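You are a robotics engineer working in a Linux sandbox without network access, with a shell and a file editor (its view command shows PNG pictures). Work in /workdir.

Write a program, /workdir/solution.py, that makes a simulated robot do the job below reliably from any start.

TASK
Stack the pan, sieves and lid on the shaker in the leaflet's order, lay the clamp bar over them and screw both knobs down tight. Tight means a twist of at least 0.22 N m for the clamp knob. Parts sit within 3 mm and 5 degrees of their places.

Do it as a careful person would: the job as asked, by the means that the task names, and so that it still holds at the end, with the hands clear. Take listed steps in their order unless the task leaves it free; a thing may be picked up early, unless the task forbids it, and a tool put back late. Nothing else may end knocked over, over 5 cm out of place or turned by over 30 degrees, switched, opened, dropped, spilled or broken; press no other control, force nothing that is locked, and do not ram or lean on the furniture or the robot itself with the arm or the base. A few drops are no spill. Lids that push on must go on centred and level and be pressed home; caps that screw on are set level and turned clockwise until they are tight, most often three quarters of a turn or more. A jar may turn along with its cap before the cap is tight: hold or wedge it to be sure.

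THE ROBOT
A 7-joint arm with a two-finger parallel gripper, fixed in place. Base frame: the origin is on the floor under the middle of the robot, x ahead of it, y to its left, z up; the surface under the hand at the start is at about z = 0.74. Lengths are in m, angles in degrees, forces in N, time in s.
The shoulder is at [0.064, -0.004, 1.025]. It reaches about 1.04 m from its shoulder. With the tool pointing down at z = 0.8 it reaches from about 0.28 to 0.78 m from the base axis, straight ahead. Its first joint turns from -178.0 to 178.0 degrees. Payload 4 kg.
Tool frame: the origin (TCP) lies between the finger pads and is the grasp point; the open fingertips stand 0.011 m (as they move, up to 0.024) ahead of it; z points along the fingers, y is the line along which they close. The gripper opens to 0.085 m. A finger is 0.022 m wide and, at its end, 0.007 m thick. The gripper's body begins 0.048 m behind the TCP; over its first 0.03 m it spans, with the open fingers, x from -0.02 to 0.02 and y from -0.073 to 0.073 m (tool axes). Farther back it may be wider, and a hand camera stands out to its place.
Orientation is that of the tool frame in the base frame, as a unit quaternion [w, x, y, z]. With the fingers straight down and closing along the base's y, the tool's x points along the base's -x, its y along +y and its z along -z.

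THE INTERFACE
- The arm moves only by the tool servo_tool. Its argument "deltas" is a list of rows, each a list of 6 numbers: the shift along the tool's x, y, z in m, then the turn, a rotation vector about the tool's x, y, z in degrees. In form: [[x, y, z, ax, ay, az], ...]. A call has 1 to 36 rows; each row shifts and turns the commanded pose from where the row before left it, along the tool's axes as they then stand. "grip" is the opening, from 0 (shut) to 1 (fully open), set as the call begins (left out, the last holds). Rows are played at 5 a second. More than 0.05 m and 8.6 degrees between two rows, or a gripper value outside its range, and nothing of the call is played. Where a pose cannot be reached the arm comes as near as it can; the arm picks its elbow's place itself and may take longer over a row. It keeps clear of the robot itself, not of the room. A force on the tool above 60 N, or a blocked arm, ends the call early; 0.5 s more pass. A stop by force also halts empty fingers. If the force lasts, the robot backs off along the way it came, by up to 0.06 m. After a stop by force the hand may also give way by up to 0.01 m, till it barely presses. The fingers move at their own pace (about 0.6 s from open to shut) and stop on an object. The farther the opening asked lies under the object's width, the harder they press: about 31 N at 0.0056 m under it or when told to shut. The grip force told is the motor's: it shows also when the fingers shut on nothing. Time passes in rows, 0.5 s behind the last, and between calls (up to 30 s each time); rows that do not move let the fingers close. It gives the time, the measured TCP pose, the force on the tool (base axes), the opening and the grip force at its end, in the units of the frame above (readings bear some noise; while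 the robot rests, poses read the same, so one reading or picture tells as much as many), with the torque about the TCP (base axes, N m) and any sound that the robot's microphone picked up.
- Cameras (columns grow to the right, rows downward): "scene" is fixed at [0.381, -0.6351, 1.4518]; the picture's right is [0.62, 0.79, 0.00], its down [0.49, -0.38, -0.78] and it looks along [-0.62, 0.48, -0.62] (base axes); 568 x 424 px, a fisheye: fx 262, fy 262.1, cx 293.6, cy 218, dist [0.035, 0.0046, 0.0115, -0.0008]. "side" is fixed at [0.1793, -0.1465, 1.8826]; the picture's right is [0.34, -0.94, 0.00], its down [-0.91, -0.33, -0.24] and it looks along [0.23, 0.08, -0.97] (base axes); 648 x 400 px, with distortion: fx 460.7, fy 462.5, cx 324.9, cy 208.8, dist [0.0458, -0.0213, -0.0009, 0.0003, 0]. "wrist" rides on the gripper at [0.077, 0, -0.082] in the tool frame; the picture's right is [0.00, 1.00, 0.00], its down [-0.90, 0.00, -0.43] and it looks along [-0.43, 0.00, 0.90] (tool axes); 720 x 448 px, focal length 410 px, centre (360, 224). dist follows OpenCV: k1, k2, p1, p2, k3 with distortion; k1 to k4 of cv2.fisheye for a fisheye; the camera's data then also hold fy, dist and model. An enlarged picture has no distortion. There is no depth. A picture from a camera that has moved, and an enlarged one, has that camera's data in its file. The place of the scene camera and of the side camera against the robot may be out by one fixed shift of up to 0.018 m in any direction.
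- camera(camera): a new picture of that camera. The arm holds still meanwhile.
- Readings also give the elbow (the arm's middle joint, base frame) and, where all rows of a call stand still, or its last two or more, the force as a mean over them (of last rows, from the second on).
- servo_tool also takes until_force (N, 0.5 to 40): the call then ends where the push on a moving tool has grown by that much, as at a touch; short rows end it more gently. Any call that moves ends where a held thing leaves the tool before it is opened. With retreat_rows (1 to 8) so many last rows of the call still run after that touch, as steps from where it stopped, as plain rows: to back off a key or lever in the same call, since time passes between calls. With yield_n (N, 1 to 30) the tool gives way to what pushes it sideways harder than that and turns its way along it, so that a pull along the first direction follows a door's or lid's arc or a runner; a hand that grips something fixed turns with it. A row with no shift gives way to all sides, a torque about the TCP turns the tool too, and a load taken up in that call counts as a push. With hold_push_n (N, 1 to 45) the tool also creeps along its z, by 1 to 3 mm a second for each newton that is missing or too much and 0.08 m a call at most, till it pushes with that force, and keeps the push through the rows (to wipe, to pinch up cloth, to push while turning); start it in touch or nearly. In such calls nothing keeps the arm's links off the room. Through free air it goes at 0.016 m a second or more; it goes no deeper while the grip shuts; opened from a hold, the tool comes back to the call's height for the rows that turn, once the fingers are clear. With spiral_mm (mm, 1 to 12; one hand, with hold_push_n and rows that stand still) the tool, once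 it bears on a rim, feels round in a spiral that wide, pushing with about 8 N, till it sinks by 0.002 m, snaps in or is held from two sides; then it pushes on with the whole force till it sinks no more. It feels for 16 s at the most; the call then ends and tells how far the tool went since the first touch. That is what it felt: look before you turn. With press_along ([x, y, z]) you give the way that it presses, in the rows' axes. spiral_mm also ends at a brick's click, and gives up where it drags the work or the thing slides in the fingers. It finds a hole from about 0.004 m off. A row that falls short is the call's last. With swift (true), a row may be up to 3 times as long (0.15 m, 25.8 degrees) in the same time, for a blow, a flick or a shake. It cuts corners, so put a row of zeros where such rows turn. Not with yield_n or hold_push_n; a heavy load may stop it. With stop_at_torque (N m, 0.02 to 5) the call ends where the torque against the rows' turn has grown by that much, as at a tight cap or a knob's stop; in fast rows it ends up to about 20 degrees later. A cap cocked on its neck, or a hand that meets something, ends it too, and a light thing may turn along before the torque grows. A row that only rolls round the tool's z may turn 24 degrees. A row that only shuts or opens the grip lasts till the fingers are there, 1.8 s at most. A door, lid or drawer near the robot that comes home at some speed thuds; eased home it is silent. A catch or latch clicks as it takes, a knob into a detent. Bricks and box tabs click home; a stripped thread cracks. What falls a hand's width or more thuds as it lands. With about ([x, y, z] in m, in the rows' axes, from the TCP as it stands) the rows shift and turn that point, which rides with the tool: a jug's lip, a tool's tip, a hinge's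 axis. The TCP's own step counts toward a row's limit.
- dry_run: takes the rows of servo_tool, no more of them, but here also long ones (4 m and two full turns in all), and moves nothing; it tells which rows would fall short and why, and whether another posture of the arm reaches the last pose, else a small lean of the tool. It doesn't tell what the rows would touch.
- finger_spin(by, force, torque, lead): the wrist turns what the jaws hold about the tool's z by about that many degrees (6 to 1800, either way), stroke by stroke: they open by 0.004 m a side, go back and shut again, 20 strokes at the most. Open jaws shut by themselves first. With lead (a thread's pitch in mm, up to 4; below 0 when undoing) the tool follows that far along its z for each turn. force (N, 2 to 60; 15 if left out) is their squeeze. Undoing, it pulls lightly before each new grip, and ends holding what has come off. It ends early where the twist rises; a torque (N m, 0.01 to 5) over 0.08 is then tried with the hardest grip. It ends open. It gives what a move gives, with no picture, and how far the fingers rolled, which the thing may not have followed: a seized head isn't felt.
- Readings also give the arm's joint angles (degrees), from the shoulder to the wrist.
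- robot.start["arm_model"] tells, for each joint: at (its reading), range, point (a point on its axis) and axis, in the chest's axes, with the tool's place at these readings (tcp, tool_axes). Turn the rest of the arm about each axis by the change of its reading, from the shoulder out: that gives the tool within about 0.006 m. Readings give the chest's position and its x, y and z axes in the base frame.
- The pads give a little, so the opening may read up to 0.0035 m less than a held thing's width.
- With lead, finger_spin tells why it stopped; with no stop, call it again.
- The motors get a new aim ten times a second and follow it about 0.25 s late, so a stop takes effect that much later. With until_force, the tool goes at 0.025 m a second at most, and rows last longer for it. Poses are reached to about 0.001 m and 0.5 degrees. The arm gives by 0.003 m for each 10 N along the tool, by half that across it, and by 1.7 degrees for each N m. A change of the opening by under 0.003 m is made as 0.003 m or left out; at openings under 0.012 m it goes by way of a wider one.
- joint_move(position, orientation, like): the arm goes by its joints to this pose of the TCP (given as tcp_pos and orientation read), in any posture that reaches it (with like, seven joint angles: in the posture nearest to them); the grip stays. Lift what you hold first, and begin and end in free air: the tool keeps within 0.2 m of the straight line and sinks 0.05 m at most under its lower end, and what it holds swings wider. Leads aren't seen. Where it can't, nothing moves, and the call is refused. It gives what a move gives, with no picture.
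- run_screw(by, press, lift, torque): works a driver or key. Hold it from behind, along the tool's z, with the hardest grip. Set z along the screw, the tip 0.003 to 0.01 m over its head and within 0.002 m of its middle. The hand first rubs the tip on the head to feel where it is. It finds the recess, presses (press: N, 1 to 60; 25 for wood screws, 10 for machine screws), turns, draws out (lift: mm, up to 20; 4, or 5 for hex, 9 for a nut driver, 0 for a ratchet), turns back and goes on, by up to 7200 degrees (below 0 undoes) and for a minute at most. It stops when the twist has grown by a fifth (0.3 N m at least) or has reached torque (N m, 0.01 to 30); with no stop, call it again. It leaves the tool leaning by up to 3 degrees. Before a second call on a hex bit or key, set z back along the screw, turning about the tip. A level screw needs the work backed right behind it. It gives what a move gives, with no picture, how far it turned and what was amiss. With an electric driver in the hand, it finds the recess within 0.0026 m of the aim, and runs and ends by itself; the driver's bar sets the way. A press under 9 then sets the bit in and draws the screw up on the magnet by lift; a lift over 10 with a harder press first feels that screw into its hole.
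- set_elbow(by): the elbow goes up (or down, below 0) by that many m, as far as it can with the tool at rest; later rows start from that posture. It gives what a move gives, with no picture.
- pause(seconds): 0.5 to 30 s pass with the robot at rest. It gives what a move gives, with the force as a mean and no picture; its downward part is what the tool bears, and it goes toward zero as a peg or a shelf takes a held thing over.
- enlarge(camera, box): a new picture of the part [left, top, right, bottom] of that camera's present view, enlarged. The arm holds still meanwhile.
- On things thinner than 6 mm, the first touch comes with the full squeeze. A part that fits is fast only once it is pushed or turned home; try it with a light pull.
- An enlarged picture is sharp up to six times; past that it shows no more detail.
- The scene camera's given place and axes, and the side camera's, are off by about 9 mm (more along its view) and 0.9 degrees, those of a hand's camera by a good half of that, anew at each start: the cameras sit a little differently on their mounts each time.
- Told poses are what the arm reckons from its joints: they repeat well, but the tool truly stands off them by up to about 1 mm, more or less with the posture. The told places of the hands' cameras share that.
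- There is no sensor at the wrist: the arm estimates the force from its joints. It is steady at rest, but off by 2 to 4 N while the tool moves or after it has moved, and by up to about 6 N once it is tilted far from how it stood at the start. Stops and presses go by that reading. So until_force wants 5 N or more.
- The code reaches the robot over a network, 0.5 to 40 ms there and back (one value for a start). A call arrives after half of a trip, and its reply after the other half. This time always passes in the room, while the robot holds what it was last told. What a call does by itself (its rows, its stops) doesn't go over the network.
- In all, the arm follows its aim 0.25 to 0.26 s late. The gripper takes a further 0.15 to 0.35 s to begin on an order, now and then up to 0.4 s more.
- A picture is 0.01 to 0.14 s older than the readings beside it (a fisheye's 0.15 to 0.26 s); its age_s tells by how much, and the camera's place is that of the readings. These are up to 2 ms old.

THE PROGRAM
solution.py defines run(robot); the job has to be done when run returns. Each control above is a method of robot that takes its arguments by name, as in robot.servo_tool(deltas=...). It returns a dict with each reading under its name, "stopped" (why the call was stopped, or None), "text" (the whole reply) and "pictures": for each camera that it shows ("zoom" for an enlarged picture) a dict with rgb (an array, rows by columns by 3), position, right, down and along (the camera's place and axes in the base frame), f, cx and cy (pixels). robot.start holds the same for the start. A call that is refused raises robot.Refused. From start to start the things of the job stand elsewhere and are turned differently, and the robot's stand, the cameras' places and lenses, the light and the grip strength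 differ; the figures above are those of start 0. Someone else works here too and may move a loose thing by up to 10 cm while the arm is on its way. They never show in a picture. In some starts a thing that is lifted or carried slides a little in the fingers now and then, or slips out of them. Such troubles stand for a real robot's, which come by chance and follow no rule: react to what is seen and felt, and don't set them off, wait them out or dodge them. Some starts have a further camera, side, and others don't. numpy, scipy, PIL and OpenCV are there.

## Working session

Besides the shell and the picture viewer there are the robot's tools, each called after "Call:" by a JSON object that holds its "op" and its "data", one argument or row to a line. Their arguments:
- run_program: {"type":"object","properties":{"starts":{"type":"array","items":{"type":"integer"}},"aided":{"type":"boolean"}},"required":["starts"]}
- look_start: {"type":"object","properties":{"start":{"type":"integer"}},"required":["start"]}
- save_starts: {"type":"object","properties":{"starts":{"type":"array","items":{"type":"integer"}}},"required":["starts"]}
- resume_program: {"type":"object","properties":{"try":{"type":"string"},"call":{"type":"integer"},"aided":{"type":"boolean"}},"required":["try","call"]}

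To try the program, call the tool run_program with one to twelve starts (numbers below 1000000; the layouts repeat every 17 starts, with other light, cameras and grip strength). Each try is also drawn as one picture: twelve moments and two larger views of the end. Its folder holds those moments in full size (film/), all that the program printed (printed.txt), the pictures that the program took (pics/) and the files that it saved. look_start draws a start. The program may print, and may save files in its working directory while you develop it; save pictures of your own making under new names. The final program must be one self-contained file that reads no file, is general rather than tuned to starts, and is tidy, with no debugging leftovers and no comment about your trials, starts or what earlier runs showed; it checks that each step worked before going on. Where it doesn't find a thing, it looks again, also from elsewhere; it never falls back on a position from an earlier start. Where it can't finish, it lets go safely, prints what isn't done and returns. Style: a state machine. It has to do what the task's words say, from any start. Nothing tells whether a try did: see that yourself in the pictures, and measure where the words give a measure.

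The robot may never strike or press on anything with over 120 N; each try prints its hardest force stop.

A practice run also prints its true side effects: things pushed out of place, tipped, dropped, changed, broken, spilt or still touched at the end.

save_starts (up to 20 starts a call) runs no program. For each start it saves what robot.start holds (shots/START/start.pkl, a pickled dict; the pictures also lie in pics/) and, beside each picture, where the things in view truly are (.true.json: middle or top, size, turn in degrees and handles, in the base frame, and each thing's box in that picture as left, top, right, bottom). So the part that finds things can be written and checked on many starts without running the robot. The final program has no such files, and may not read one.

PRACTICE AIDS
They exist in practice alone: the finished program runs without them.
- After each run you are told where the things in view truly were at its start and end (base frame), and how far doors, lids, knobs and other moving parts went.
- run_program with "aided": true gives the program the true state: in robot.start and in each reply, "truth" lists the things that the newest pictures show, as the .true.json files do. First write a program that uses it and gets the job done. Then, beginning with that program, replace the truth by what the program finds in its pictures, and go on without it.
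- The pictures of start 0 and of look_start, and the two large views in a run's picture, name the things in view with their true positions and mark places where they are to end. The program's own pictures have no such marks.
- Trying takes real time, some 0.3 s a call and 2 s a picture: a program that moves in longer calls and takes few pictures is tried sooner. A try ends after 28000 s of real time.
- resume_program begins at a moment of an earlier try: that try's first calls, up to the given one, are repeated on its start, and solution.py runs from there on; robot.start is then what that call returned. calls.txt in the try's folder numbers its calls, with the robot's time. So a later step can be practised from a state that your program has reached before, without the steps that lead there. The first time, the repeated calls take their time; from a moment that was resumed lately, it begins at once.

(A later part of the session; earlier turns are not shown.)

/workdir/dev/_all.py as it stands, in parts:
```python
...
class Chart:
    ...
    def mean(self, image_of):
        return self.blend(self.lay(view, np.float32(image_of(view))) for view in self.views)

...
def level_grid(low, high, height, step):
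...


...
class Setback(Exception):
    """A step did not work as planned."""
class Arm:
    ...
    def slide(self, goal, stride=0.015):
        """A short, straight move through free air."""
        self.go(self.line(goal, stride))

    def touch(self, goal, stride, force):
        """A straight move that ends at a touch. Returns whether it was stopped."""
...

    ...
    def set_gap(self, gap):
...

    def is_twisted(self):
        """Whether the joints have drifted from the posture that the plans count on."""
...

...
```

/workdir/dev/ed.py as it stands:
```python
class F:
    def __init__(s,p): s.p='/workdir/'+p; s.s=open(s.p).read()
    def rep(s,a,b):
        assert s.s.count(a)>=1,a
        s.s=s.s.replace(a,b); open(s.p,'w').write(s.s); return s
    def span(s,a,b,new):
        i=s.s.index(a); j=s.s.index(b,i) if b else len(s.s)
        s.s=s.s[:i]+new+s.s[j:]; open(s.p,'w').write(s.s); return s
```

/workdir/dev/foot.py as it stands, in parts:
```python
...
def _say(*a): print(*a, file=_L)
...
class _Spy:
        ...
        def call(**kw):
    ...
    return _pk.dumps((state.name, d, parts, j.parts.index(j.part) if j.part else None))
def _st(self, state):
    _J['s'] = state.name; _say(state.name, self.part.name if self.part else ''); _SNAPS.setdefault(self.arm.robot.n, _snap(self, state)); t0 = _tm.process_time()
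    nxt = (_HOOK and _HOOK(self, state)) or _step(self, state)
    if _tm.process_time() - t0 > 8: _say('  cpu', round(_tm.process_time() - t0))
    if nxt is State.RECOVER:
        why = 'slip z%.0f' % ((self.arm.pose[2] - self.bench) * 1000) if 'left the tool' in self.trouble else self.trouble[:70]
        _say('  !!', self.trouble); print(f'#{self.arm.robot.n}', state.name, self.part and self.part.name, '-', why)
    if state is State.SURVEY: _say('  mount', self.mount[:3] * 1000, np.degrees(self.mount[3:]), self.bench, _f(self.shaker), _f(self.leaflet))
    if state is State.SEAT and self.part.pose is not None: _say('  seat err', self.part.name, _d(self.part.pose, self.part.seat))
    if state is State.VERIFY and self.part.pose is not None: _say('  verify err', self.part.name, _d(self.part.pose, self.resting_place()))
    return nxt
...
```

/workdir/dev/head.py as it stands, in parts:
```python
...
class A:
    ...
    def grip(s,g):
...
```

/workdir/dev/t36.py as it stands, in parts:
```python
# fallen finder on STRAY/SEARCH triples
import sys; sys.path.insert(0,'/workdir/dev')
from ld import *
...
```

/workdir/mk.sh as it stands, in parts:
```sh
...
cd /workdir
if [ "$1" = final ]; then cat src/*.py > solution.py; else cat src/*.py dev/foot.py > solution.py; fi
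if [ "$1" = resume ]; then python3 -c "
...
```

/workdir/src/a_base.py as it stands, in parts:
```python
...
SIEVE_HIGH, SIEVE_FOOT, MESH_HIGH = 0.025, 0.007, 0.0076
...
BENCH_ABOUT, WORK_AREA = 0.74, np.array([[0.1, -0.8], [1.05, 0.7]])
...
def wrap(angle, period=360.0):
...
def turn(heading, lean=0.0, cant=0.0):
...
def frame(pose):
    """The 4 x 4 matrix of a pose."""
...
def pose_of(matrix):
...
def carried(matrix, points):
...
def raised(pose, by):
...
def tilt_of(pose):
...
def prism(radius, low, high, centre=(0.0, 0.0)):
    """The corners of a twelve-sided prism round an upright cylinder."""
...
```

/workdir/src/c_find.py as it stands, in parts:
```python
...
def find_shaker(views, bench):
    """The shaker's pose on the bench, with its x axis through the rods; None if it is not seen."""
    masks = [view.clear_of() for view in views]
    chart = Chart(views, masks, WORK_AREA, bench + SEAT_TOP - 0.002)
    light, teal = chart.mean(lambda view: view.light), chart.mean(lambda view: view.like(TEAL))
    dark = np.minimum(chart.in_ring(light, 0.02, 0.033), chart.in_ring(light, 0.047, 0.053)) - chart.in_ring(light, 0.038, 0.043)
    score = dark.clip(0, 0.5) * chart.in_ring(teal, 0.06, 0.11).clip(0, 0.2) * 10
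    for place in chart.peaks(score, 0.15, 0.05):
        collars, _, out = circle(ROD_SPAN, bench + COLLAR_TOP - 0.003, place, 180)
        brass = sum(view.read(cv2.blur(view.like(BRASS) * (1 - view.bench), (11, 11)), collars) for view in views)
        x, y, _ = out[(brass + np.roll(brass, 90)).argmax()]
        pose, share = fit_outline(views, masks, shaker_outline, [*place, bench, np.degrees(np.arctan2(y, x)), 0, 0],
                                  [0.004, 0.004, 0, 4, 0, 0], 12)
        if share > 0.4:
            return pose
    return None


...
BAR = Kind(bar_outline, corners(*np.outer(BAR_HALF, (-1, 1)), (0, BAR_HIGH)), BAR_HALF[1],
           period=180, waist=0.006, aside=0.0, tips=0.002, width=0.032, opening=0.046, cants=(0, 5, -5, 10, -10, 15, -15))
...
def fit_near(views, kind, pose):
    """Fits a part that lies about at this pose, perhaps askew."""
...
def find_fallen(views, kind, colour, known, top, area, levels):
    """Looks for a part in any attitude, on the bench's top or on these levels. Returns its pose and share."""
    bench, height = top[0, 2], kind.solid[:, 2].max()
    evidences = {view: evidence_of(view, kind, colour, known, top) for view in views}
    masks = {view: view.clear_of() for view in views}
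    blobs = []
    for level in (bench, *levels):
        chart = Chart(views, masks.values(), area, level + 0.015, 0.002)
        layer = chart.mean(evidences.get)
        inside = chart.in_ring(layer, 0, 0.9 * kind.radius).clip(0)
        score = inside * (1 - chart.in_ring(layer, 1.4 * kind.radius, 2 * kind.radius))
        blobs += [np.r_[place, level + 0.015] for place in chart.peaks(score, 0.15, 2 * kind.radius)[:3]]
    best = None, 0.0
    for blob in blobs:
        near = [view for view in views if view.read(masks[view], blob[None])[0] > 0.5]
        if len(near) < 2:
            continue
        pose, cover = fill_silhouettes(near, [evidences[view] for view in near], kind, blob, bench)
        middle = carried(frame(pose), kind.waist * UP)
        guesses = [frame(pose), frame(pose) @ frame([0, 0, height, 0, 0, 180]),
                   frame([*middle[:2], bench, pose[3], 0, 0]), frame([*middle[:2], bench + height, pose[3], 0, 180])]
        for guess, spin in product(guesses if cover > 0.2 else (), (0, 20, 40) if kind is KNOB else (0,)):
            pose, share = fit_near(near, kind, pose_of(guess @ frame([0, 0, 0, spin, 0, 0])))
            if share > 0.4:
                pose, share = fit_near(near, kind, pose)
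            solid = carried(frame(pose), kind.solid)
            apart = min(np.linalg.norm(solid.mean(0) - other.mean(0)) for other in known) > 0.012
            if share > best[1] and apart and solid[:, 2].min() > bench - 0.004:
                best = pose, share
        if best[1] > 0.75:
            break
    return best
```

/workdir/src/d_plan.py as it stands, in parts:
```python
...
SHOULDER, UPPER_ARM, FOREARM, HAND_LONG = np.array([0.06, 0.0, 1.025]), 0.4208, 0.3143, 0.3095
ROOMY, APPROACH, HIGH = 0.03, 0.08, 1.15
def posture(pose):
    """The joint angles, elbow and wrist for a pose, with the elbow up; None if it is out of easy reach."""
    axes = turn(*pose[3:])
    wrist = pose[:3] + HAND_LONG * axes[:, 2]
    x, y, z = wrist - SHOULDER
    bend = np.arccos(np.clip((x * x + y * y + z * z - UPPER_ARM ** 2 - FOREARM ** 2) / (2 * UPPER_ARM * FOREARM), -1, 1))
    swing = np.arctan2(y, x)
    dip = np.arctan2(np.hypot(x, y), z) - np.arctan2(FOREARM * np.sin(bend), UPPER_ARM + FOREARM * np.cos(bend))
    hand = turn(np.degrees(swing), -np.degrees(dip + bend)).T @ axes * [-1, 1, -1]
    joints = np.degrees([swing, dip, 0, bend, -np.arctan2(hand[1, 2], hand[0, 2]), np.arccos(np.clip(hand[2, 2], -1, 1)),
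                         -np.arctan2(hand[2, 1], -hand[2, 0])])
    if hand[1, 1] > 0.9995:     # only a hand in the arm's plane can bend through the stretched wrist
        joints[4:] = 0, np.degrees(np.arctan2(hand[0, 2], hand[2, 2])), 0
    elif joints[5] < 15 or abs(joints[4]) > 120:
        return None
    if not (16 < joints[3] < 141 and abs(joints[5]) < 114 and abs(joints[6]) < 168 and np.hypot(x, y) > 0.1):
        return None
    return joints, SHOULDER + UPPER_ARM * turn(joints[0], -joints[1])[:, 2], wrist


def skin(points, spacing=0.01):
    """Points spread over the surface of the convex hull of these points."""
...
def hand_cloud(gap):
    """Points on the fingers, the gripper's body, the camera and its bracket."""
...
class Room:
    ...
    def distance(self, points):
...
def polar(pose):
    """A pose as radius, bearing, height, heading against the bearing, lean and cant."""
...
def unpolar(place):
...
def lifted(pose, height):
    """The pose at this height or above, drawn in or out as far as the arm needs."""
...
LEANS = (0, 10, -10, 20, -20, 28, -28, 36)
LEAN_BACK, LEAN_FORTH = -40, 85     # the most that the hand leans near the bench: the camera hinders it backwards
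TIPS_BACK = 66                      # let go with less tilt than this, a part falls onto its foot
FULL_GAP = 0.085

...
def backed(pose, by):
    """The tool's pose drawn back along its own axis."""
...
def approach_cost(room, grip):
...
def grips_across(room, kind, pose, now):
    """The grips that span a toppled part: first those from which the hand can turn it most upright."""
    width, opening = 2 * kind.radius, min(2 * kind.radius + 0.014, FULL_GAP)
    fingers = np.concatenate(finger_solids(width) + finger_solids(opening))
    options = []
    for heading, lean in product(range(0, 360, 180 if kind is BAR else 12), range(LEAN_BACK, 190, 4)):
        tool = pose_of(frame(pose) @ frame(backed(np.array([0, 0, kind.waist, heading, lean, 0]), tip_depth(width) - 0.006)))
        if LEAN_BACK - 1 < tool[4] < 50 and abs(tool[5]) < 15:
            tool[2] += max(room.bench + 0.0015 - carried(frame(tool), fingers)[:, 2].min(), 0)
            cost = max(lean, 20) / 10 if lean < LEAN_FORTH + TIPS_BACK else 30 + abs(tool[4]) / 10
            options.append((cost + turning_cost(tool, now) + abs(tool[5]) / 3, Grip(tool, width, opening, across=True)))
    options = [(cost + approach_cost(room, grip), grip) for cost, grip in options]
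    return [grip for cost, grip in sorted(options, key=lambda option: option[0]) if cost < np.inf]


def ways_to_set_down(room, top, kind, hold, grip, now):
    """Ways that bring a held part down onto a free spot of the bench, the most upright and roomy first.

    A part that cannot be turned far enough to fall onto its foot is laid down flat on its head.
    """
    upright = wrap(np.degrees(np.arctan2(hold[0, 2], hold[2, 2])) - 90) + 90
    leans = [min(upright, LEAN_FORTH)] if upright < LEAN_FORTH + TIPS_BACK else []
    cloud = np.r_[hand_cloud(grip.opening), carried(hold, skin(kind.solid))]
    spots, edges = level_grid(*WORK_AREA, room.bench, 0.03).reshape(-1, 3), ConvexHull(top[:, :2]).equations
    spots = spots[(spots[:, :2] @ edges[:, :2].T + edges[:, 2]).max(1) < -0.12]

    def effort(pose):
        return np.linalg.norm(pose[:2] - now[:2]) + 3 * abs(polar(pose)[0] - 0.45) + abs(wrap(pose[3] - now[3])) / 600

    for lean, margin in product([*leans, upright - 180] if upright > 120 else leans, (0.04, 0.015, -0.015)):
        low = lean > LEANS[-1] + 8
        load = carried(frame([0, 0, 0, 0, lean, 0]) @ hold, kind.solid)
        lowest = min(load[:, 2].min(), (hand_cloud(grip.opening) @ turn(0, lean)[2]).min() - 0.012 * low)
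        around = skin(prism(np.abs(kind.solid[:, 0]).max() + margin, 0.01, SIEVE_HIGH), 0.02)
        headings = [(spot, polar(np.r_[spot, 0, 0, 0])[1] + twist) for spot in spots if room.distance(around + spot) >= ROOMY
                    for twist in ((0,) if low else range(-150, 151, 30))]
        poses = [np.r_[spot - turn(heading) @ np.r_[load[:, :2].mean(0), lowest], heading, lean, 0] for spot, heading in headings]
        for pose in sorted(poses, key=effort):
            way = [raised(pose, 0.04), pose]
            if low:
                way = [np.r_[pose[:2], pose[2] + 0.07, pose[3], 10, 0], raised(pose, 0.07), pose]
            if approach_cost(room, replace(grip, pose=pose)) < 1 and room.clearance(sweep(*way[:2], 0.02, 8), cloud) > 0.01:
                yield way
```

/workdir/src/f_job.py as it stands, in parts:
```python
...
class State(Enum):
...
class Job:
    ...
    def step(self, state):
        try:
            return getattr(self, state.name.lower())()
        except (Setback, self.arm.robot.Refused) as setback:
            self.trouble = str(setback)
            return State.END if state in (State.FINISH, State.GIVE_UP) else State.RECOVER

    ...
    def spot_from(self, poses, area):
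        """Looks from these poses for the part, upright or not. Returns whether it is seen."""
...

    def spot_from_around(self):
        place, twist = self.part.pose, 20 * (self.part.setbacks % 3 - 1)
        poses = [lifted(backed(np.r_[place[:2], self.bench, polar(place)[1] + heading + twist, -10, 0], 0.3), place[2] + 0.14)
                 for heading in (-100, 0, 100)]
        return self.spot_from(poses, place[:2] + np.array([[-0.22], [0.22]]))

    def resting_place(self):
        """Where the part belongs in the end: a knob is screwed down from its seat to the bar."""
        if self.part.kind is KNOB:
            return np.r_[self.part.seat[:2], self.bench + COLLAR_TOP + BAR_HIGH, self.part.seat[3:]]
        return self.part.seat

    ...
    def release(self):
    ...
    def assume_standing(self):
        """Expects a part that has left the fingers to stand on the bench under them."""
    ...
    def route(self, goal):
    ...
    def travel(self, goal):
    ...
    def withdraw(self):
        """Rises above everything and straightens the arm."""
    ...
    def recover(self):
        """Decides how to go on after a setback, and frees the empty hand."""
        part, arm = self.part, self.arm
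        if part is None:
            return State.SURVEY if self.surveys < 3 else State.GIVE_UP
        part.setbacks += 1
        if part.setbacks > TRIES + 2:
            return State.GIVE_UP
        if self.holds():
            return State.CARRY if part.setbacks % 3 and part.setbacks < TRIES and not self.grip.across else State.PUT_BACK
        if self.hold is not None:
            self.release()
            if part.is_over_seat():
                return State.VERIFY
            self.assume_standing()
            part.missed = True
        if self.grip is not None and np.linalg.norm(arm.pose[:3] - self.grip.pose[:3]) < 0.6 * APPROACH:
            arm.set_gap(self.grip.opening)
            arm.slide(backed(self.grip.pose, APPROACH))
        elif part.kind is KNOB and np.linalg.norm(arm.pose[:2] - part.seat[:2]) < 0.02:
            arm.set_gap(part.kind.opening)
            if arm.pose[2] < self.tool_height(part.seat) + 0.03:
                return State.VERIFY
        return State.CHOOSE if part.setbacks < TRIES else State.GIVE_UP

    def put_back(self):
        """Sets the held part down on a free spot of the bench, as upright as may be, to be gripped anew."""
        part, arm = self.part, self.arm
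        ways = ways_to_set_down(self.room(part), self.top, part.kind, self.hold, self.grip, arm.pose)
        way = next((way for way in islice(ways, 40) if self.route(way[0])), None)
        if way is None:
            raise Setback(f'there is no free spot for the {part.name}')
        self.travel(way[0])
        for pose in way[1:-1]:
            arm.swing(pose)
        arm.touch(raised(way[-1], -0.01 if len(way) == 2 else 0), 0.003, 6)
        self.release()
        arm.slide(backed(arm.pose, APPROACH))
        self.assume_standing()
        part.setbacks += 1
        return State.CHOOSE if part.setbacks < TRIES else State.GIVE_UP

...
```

```bash
cd /workdir; cp -r src dev/src_v19; cat > dev/e20.py <<'EOF'
from ed import F
d=F('src/d_plan.py')
d.span("    if hand[1, 1] > 0.9995:", "        return None\n    return joints, SHOULDER",
"""    if not (16 < joints[3] < 141 and abs(joints[4]) < 120 and 15 < joints[5] < 114 and abs(joints[6]) < 168
            and np.hypot(x, y) > 0.1):
""")
d.span("LEAN_BACK, LEAN_FORTH = -40, 85", "FULL_GAP =",
"""LEAN_BACK, LEAN_FORTH = -40, 55     # the most that the hand leans near the bench: the camera hinders it backwards
TIPS_OVER = 100                     # let go with less tilt than this, a part stays on its side or falls onto its foot
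""")
d.rep("LEAN_FORTH + TIPS_BACK else 30", "LEAN_FORTH + TIPS_OVER else 30")
d.span("def ways_to_set_down", None, '''def places_to_set_down(room, top, kind, hold, grip, now):
    """The tool's poses that set a held part on a free spot of the bench, the most upright and roomy first.

    A part that cannot be turned far enough is laid on its head, where the next grip may do better.
    """
    upright = wrap(np.degrees(np.arctan2(hold[0, 2], hold[2, 2])) - 90) + 90
    leans = [min(upright, LEAN_FORTH)] if upright < LEAN_FORTH + TIPS_OVER else []
    spots, edges = level_grid(*WORK_AREA, room.bench, 0.03).reshape(-1, 3), ConvexHull(top[:, :2]).equations
    spots = spots[(spots[:, :2] @ edges[:, :2].T + edges[:, 2]).max(1) < -0.12]

    def effort(pose):
        return np.linalg.norm(pose[:2] - now[:2]) + 3 * abs(polar(pose)[0] - 0.5) + abs(wrap(pose[3] - now[3])) / 600

    for lean, margin in product([*leans, upright - 180] if upright > 120 else leans, (0.04, 0.015, -0.015)):
        load = carried(frame([0, 0, 0, 0, lean, 0]) @ hold, kind.solid)
        foot = np.r_[load[:, :2].mean(0), min(load[:, 2].min(), (hand_cloud(grip.opening) @ turn(0, lean)[2]).min())]
        around = skin(prism(np.abs(kind.solid[:, 0]).max() + margin, 0.01, SIEVE_HIGH), 0.02)
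        poses = [np.r_[spot - turn(heading) @ foot, heading, lean, 0]
                 for spot in spots if room.distance(around + spot) >= ROOMY for heading in range(0, 360, 30)]
        yield from (pose for pose in sorted(poses, key=effort) if approach_cost(room, replace(grip, pose=pose)) < 1)
''')
j=F('src/f_job.py')
j.span("        ways = ways_to_set_down(", "        part.setbacks += 1\n        return State.CHOOSE if",
"""        places = places_to_set_down(self.room(part), self.top, part.kind, self.hold, self.grip, arm.pose)
        place = next((place for place in islice(places, 60) if self.route(raised(place, 0.04))), None)
        if place is None:
            raise Setback(f'there is no free spot for the {part.name}')
        self.travel(raised(place, 0.04))
        arm.touch(raised(place, -0.01), 0.003, 6)
        self.release()
        arm.slide(backed(arm.pose, APPROACH))
        part.missed = tilt_of(part.pose) > 20
        if not part.missed:
            self.assume_standing()
""")
j.span("    def spot_from_around(self):", "    def resting_place",
'''    def spot_from_around(self):
        place, twist = self.part.pose, 20 * (self.part.setbacks % 3 - 1)
        radius, bearing = polar(place)[:2]
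        aims = [unpolar(np.array([min(radius, 0.52), bearing, self.bench, heading + twist, -10, 0])) for heading in (-100, 0, 100)]
        poses = [lifted(backed(aim, 0.3), place[2] + 0.14) for aim in aims]
        return self.spot_from(poses, place[:2] + np.array([[-0.22], [0.22]]))

''')
j.rep("except (Setback, self.arm.robot.Refused) as setback:", "except (Setback, self.arm.robot.Refused, ValueError, RuntimeError, cv2.error) as setback:")
c=F('src/c_find.py')
c.rep("""                pose, share = fit_near(near, kind, pose)
            solid""","""                pose, share = fit_near(near, kind, pose)
            if kind is BAR and tilt_of(pose) > 90:
                pose = pose_of(frame(pose) @ overturned)
            solid""")
c.rep("guesses = [frame(pose), frame(pose) @ frame([0, 0, height, 0, 0, 180]),\n                   frame([*middle[:2], bench, pose[3], 0, 0]), frame([*middle[:2], bench + height, pose[3], 0, 180])]",
      "standing = frame([*middle[:2], bench, pose[3], 0, 0])\n        guesses = frame(pose), frame(pose) @ overturned, standing, standing @ overturned")
c.rep("bench, height = top[0, 2], kind.solid[:, 2].max()", "bench, overturned = top[0, 2], frame([0, 0, kind.solid[:, 2].max(), 0, 0, 180])")
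EOF
cd dev && python3 e20.py && cd .. && cat > dev/x_topple.py <<'EOF'
_TOPPLE = ['green sieve', 'pan', 'lid', 'knob']
def _tilt(j, name):
    c = j.part.pose[:2]; T = [t for t in j.arm.robot.truth or [] if name in t['name']]
    t = min(T, key=lambda t: np.linalg.norm(t['centre'][:2] - c), default=None); return t and f"({t['tilt']}/{tilt_of(j.part.pose):.0f},{1000 * np.linalg.norm(t['centre'][:2] - c):.0f})"
def _topple(j, name):
    """Grip an upright part across at a lean of +50 and set it down at -40, i.e. on its side; then let the job recover it."""
    part = j.part = next(p for p in j.parts if p.name == name); arm = j.arm; out = []
    for rounds in range(_ROUNDS):
        if arm.is_twisted(): j.withdraw()
        if rounds == 0:
            if j.step(State.LOCATE) is not State.PICK: return
        elif j.step(State.SEARCH) is not State.LOCATE: return print(name, 'lost')
        out.append(f'[{_tilt(j, name)}]')
        if tilt_of(part.pose) > 140: break
        part.pose = pose_of(frame(part.pose) @ frame([0, 0, 2 * part.kind.waist, 0, 0, 180]))
        room = j.room(part); j.grip = next((g for g in grips_across(room, part.kind, part.pose, arm.pose) if j.route(backed(g.pose, APPROACH))), None)
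        if j.grip is None: return print(name, 'no grip')
        arm.set_gap(j.grip.opening); j.travel(backed(j.grip.pose, APPROACH))
        if j.step(State.PICK) is not State.PUT_BACK: j.step(State.RECOVER); continue
        j.step(State.PUT_BACK); out.append(f'{j.grip.pose[4]:.0f}>{arm.pose[4]:.0f}'); part.missed = True
    part.setbacks = 0; state = State.SEARCH
    while state not in (State.CARRY, State.END, State.GIVE_UP):
        if state is State.CHOOSE:
            if arm.is_twisted(): j.withdraw()
            state = State.SEARCH if part.pose is None or part.missed else State.LOCATE
        was = state; state = j.step(state)
        if was is State.PUT_BACK: out.append(f'put{arm.pose[4]:.0f}')
        if was is State.PICK: out.append(f'pick{j.grip.pose[4]:.0f}{"x" * j.grip.across}')
        if was in (State.SEARCH, State.LOCATE) and part.pose is not None: out.append(f'{was.name[0]}{_tilt(j, name)}')
    print(name, *out, state.name)
    if state is State.CARRY: j.step(State.PUT_BACK)
_ROUNDS = 2
def _HOOK(j, state):
    if state is State.CHOOSE and not _J.get('on'):
        _J['on'] = 1
        for name in _TOPPLE:
            try: _topple(j, name)
            except Setback as e: print(name, 'SETBACK', e); _say('SETBACK', e); j.withdraw()
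        return State.FINISH
EOF
python3 - <<'EOF'
import sys; sys.path.insert(0,'/workdir/dev')
from ed import F
f=F('dev/foot.py')
f.rep("def _st(self, state):", "def _traced(fn):\n    def call(self):\n        try: return fn(self)\n        except (ValueError, RuntimeError, cv2.error): _tb.print_exc(); _say(_tb.format_exc()); raise\n    return call\nfor _s in State:\n    if _s is not State.END: setattr(Job, _s.name.lower(), _traced(getattr(Job, _s.name.lower())))\ndef _st(self, state):")
EOF
./mk.sh with dev/x_topple.py
```

```text
1721 solution.py
```

Call:
{"op": "run_program", "data": {
  "starts": [110,115],
  "aided": true
}}

```text
start 110: the program ran to its end; ended at 814 s after 246 calls; force stops 0; side effects: none; picture: runs/020_start110/film.png
truly, at the start (base frame, m): catch pan middle [0.685, 0.105, 0.752], turned -91.0 degrees; purple sieve middle [0.419, 0.066, 0.752], turned -32.0 degrees; blue sieve middle [0.672, -0.388, 0.752], turned -2.0 degrees; green sieve middle [0.44, 0.355, 0.752], turned 166.0 degrees; yellow sieve middle [0.403, -0.373, 0.752], turned -117.0 degrees; orange sieve middle [0.593, 0.3, 0.752], turned 1.0 degrees; red sieve middle [0.762, -0.153, 0.752], turned -21.0 degrees; white sieve middle [0.477, 0.236, 0.752], turned -20.0 degrees; sieve lid middle [0.523, -0.405, 0.754], turned -1.0 degrees; clamp bar middle [0.647, -0.191, 0.746], turned 91.0 degrees; clamp knob middle [0.482, -0.286, 0.75], turned -5.0 degrees; clamp knob middle [0.59, 0.19, 0.75], turned -153.0 degrees
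truly, at the end (base frame, m): catch pan middle [0.612, 0.458, 0.752], turned 168.0 degrees; purple sieve middle [0.419, 0.066, 0.752], turned -32.0 degrees; blue sieve middle [0.672, -0.388, 0.752], turned -2.0 degrees; green sieve middle [0.461, 0.4, 0.752], turned 128.0 degrees; yellow sieve middle [0.403, -0.373, 0.752], turned -117.0 degrees; orange sieve middle [0.593, 0.3, 0.752], turned 1.0 degrees; red sieve middle [0.762, -0.153, 0.752], turned -21.0 degrees; white sieve middle [0.477, 0.236, 0.752], turned -20.0 degrees; sieve lid middle [0.46, -0.531, 0.754], turned 47.0 degrees; clamp bar middle [0.647, -0.191, 0.746], turned 91.0 degrees; clamp knob middle [0.482, -0.286, 0.75], turned -5.0 degrees; clamp knob middle [0.706, 0.201, 0.755], turned 178.0 degrees
#35 PUT_BACK green sieve - slip z83
green sieve [(0/0,0)] -40>21 [(0/0,2)] -40>55 S(0/0,1) L(0/0,0) pick-0 CARRY
pan [(0/0,1)] -28>55 [(0/179,314)] S(0/0,2) L(0/0,1) pick-10 CARRY
lid [(0/0,1)] -40>55 [(0/0,1)] -36>55 S(0/0,1) L(0/0,0) pick-0 CARRY
#245 SEARCH knob - the knob is not found
knob lost

start 115: the program ran to its end; ended at 705 s after 233 calls; force stops 0; side effects: none; picture: runs/020_start115/film.png
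truly, at the start (base frame, m): catch pan middle [0.525, 0.371, 0.752], turned 103.0 degrees; purple sieve middle [0.222, 0.029, 0.752], turned -12.0 degrees; blue sieve middle [0.282, -0.202, 0.752], turned 176.0 degrees; green sieve middle [0.314, 0.154, 0.752], turned -7.0 degrees; yellow sieve middle [0.292, -0.329, 0.752], turned -138.0 degrees; orange sieve middle [0.365, 0.262, 0.752], turned -102.0 degrees; red sieve middle [0.557, -0.43, 0.752], turned 127.0 degrees; white sieve middle [0.246, 0.281, 0.752], turned 157.0 degrees; sieve lid middle [0.389, -0.449, 0.754], turned 96.0 degrees; clamp bar middle [0.569, -0.24, 0.746], turned -86.0 degrees; clamp knob middle [0.184, -0.169, 0.75], turned -175.0 degrees; clamp knob middle [0.502, 0.084, 0.75], turned 78.0 degrees
truly, at the end (base frame, m): catch pan middle [0.46, 0.4, 0.752], turned 50.0 degrees; purple sieve middle [0.222, 0.029, 0.752], turned -12.0 degrees; blue sieve middle [0.282, -0.202, 0.752], turned 176.0 degrees; green sieve middle [0.31, 0.43, 0.752], turned 45.0 degrees; yellow sieve middle [0.292, -0.329, 0.752], turned -138.0 degrees; orange sieve middle [0.365, 0.262, 0.752], turned -102.0 degrees; red sieve middle [0.557, -0.43, 0.752], turned 127.0 degrees; white sieve middle [0.246, 0.281, 0.752], turned 157.0 degrees; sieve lid middle [0.339, -0.456, 0.754], turned -178.0 degrees; clamp bar middle [0.569, -0.24, 0.746], turned -86.0 degrees; clamp knob middle [0.184, -0.169, 0.75], turned -175.0 degrees; clamp knob middle [0.585, 0.061, 0.755], turned 31.0 degrees
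green sieve [(0/0,1)] -28>55 [(0/0,0)] -40>55 S(0/0,0) L(0/0,0) pick-0 CARRY
pan [(0/0,1)] -40>55 [(0/0,1)] -40>55 S(0/0,1) L(0/0,0) pick-10 CARRY
lid no grip
knob no grip
```

```bash
cd /workdir; grep -n -A42 "^LOCATE green" runs/020_start115/out.txt | cut -c1-210 | head -60; ls runs/020_start115/film | head -20; grep -n "fallen\|SEARCH knob" runs/020_start110/out.txt | cut -c1-220
```

```text
31:LOCATE green sieve
32-   #24 servo 4 {'grip': 0.23529411764705882} t87 [ 441.4  417.7 1160.3   -4.9   47.7    0.3] g19.5 [-0.6  0.7  1.5] [ 56  23 -23  77  57  79 -92]  
33-   #25 servo 20  t91 [294.3 187.2 855.2  31.6   0.2  -0.1] g19.5 [0.4 1.3 1.9] [ 14  20 -31 128  18  35 -27]  
34-   #26 pic 11
35-  found green sieve[313.  154.3   0. ]s0.87d0.40 ?[364.5 262.6   0. ]s0.83d9.00 white sieve[244.8 280.9   0. ]s0.82d0.16
36-   #27 servo 4 {'grip': 1.0} t96 [294.3 187.2 855.2  31.6   0.2  -0.1] g85.3 [0.4 1.3 1.9] [ 14  20 -31 128  18  35 -27]  
37-   #28 servo 19  t100 [317.  194.8 833.2  84.1 -28.3   0.1] g85.3 [-2.7 -0.7  1. ] [ 29  42 -34 106  35  70   2]  
38-PICK green sieve
39-   #29 servo 5  t101 [315.5 175.9 797.1  83.7 -28.1  -0.3] g85.3 [-1.1  2.   3.2] [ 29  45 -31 111  39  63  -2]  
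40-   #30 servo 10 {'until_force': 10} t104 [313.8 157.5 762.5  83.9 -27.8   0.1] g84.8 [-0.8  0.4  2.1] [ 28  48 -28 114  42  57  -4]  
41-   #31 servo 4 {'grip': 0.0} t106 [313.9 157.7 762.8  83.9 -27.8   0.1] g80.3 [-1.   0.4  2. ] [ 28  48 -29 114  42  57  -4]  
42-   #32 servo 5  t107 [313.4 157.4 776.7  83.9 -27.7   0.2] g80.3 [-2.1  0.8 -0.1] [ 27  46 -30 114  42  59  -3]  
43-   #33 servo 7  t109 [316.9 195.6 832.5  84.3 -28.3  -0.2] g80.3 [-0.9  0.8  0. ] [ 29  42 -34 107  35  70   1]  
44-PUT_BACK green sieve
45-   #34 servo 4  t111 [317.1 195.3 860.3  84.3 -28.3  -0.2] g80.3 [-1.1 -0.6  1.5] [ 28  39 -35 105  33  73   4]  
46-   #35 servo 27  t117 [310.1 430.3 860.1 119.2  55.    0.5] g80.3 [0.3 0.2 0.8] [-11  76 -75 108  32  28  60]  
47-   #36 servo 4  t118 [310.6 430.5 825.8 120.4  54.9  -0.3] g80.3 [0.5 1.9 2.4] [-10  80 -72 108  35  26  63]  
48-   #37 servo 19 {'until_force': 6} t122 [310.9 430.7 785.1 120.4  54.9  -0.3] g80.3 [0.3 1.7 3.5] [-10  84 -68 107  37  24  65]  stopped in row 17: the force on the tool changed by as much as was asked; the 
49-   #38 servo 4 {'grip': 1.0} t124 [310.9 430.7 785.1 120.4  54.9  -0.3] g85.3 [0.  1.7 3.1] [-10  84 -68 107  37  24  65]  
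50-   #39 servo 8  t126 [344.1 374.2 830.5 120.6  54.8  -0.5] g85.3 [-1.3  1.   2.9] [-19  82 -75 107  34  36  68]  
51-   #40 servo 3  t127 [343.8 374.2 830.4 120.4  54.9  -0.3] g85.3 [-1.3  1.   2.9] [-19  82 -75 107  34  36  68]  
52-   #41 servo 15  t130 [ 345.1  372.8 1150.3  120.4   54.9   -0.3] g85.3 [-0.2  1.9  1.9] [ -22   56 -100   86   13   65   56]  
53-   #42 servo 3  t132 [ 344.   374.7 1150.   120.4   54.9   -0.3] g85.3 [0.3 1.  3.2] [ -22   56 -100   87   13   64   55]  
54-   #43 joint 0  t137 [ 278.   286.8 1150.7   52.8    0.    -0.3] g85.3 [-1.8  1.7  0.9] [49  6 -4 80  1 93  0]  
55-SEARCH green sieve
56-   #44 servo 4 {'grip': 1.0} t138 [ 277.9  286.9 1150.5   52.8    0.    -0.3] g85.3 [-1.7  1.6  0.9] [49  6 -4 80  1 93  0]  
57-   #45 servo 24  t143 [ 353.9  388.2 1035.2  -41.1  -10.1    0. ] g85.3 [0.1 0.7 2. ] [ 54  25  12  77 -16  80 -81]  
58-   #46 pic 12
59-   #47 servo 23  t149 [ 342.3  466.1 1035.4   58.7  -10.     0.3] g85.3 [-0.4  0.5  1.8] [ 56  43  -7  46   4 101  -2]  
60-   #48 pic 13
61-   #49 servo 24  t154 [ 267.1  441.1 1035.9  159.   -10.3    0.2] g85.3 [-1.1  0.9  1. ] [ 55  28 -28  76  23  82  76]  
62-   #50 pic 14
63-  found white sieve[245.4 280.6   0. ]s0.81d0.06 green sieve[273.8 470.1   0. ]s0.73d0.25 orange sieve[364.7 262.2   0. ]s0.71d1.03 pan[524.9 371.7   0. ]s0.60d0.01
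64-   #51 servo 4 {'grip': 1.0} t160 [ 267.1  441.1 1035.8  159.   -10.3    0.2] g85.3 [-1.1  0.9  1. ] [ 55  28 -28  76  23  82  76]  
65-   #52 servo 17  t164 [245.4 518.8 830.3 120.  -40.    0. ] g85.3 [-2.3  1.   2.1] [ 80  71  -8  37  30 106  34]  
66-   #53 servo 3  t166 [245.5 518.4 822.2 120.  -40.    0. ] g85.3 [0.  0.8 2.5] [ 80  72  -8  37  30 105  33]  
67-PICK green sieve
68-   #54 servo 5  t167 [258.5 496.4 791.9 120.  -40.    0. ] g85.3 [-2.4  0.   2.1] [79 70 -9 46 31 98 31]  
69-   #55 servo 11 {'until_force': 10} t170 [272.  473.7 760.8 120.  -40.    0. ] g85.3 [-2.3  2.3  2. ] [77 70 -8 54 31 91 29]  
70-   #56 servo 4 {'grip': 0.0} t172 [271.9 473.9 761.1 120.  -40.    0.1] g80.1 [-2.5  2.3  1.8] [77 70 -8 54 31 91 29]  
71-   #57 servo 5  t173 [271.7 473.6 775.8 120.  -40.    0. ] g80.1 [-0.9  0.6  0.6] [77 69 -8 54 31 92 29]  
72-   #58 servo 7  t175 [245.1 518.  821.9 120.  -40.1   0.1] g80.1 [-0.6  0.1  1. ] [ 81  72  -8  37  30 105  33]  
73-PUT_BACK green sieve
--
91:LOCATE green sieve
92-   #74 servo 4 {'grip': 0.23529411764705882} t222 [ 275.3  456.1 1035.2  139.3  -10.     0.3] g20.0 [0.2 1.5 1.3] [ 58  32 -22  68  20  87  60]  
93-   #75 servo 20  t226 [259.6 486.  855.9  63.3  -0.    0. ] g20.0 [-1.4  0.2  3. ] [64 40 -6 86  5 55 -8]  
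94-   #76 pic 18
95-  found green sieve[293.8 467.7   0. ]s0.87d0.33
96-PICK green sieve
97-   #77 servo 5  t229 [259.7 485.  815.9  63.3   0.1   0.1] g20.0 [-0.3  0.2  1.5] [64 43 -6 88  5 49 -8]  
98-   #78 servo 10 {'until_force': 10} t232 [259.4 485.4 776.3  63.3   0.1   0.1] g20.0 [-1.4  1.2  3.5] [64 47 -6 89  6 44 -9]  
99-   #79 servo 4 {'grip': 0.0} t233 [259.4 485.4 776.3  63.3   0.1   0.1] g3.9 [-1.6  1.2  3.5] [64 47 -6 89  6 44 -9]  
100-   #80 servo 5  t235 [259.7 485.1 791.5  63.3   0.1   0.1] g3.9 [0.  1.1 0.8] [64 46 -6 89  6 46 -9]  
101-   #81 servo 7  t237 [258.  485.  856.1  63.8  -0.1  -0.4] g3.9 [ 0.1  1.4 -0.5] [64 40 -6 86  5 55 -8]  
102-PUT_BACK green sieve
103-   #82 servo 4  t238 [277.3 449.7 829.8  59.8   0.2   0.3] g3.9 [-0.6  1.6  0.5] [60 40 -6 93  5 48 -8]  
104-   #83 servo 3  t240 [276.4 449.6 816.8  59.8   0.   -0.2] g3.9 [-1.   0.   1.8] [61 41 -6 93  5 46 -9]  
105-   #84 servo 19 {'until_force': 6} t243 [276.6 449.7 776.4  60.3  -0.    0. ] g3.9 [-1.8  0.6  4. ] [61 45 -5 95  6 41 -9]  stopped in row 16: the force on the tool changed by as much as was asked; the comm
106-   #85 servo 4 {'grip': 0.23529411764705882} t245 [276.6 449.7 776.4  60.3  -0.    0. ] g20.0 [-1.6  0.7  3.6] [61 45 -5 95  6 41 -9]  
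00_0s.png
01_28s.png
02_87s.png
03_107s.png
04_138s.png
05_180s.png
06_229s.png
07_293s.png
08_377s.png
09_456s.png
10_576s.png
11_705s.png
69:  fallen (array([453.6, 413. , 751.3]), 3) 0.58 truth [([0.453, 0.412, 0.752], 0)]
105:  fallen (array([441.5, 457. , 750.3]), 1) 0.61 truth [([0.442, 0.457, 0.752], 0)]
179:  fallen (array([477.6, 237.2, 760.4]), 179) 0.64 truth [([0.627, 0.513, 0.752], 0)]
207:  fallen (array([554.3,  23.9, 751.3]), 178) 0.23 truth [([0.627, 0.513, 0.752], 0)]
242:  fallen (array([800.4, 274.4, 802.8]), 31) 0.4 truth [([0.627, 0.513, 0.752], 0)]
265:  fallen (array([628.6, 514.4, 750.9]), 1) 0.63 truth [([0.627, 0.513, 0.752], 0)]
323:  fallen (array([ 566.7, -447.7,  753.4]), 2) 0.64 truth [([0.567, -0.448, 0.754], 0)]
357:  fallen (array([ 440.2, -576.3,  754. ]), 2) 0.62 truth [([0.44, -0.577, 0.754], 0)]
394:SEARCH knob
501:  fallen (array([464.9, 230.8, 755.9]), 172) 0.57 truth [([0.482, -0.286, 0.75], 0), ([0.706, 0.201, 0.755], 90)]
587:  fallen (array([463.3, 224. , 789.8]), 165) 0.53 truth [([0.482, -0.286, 0.75], 0), ([0.706, 0.201, 0.755], 90)]
```

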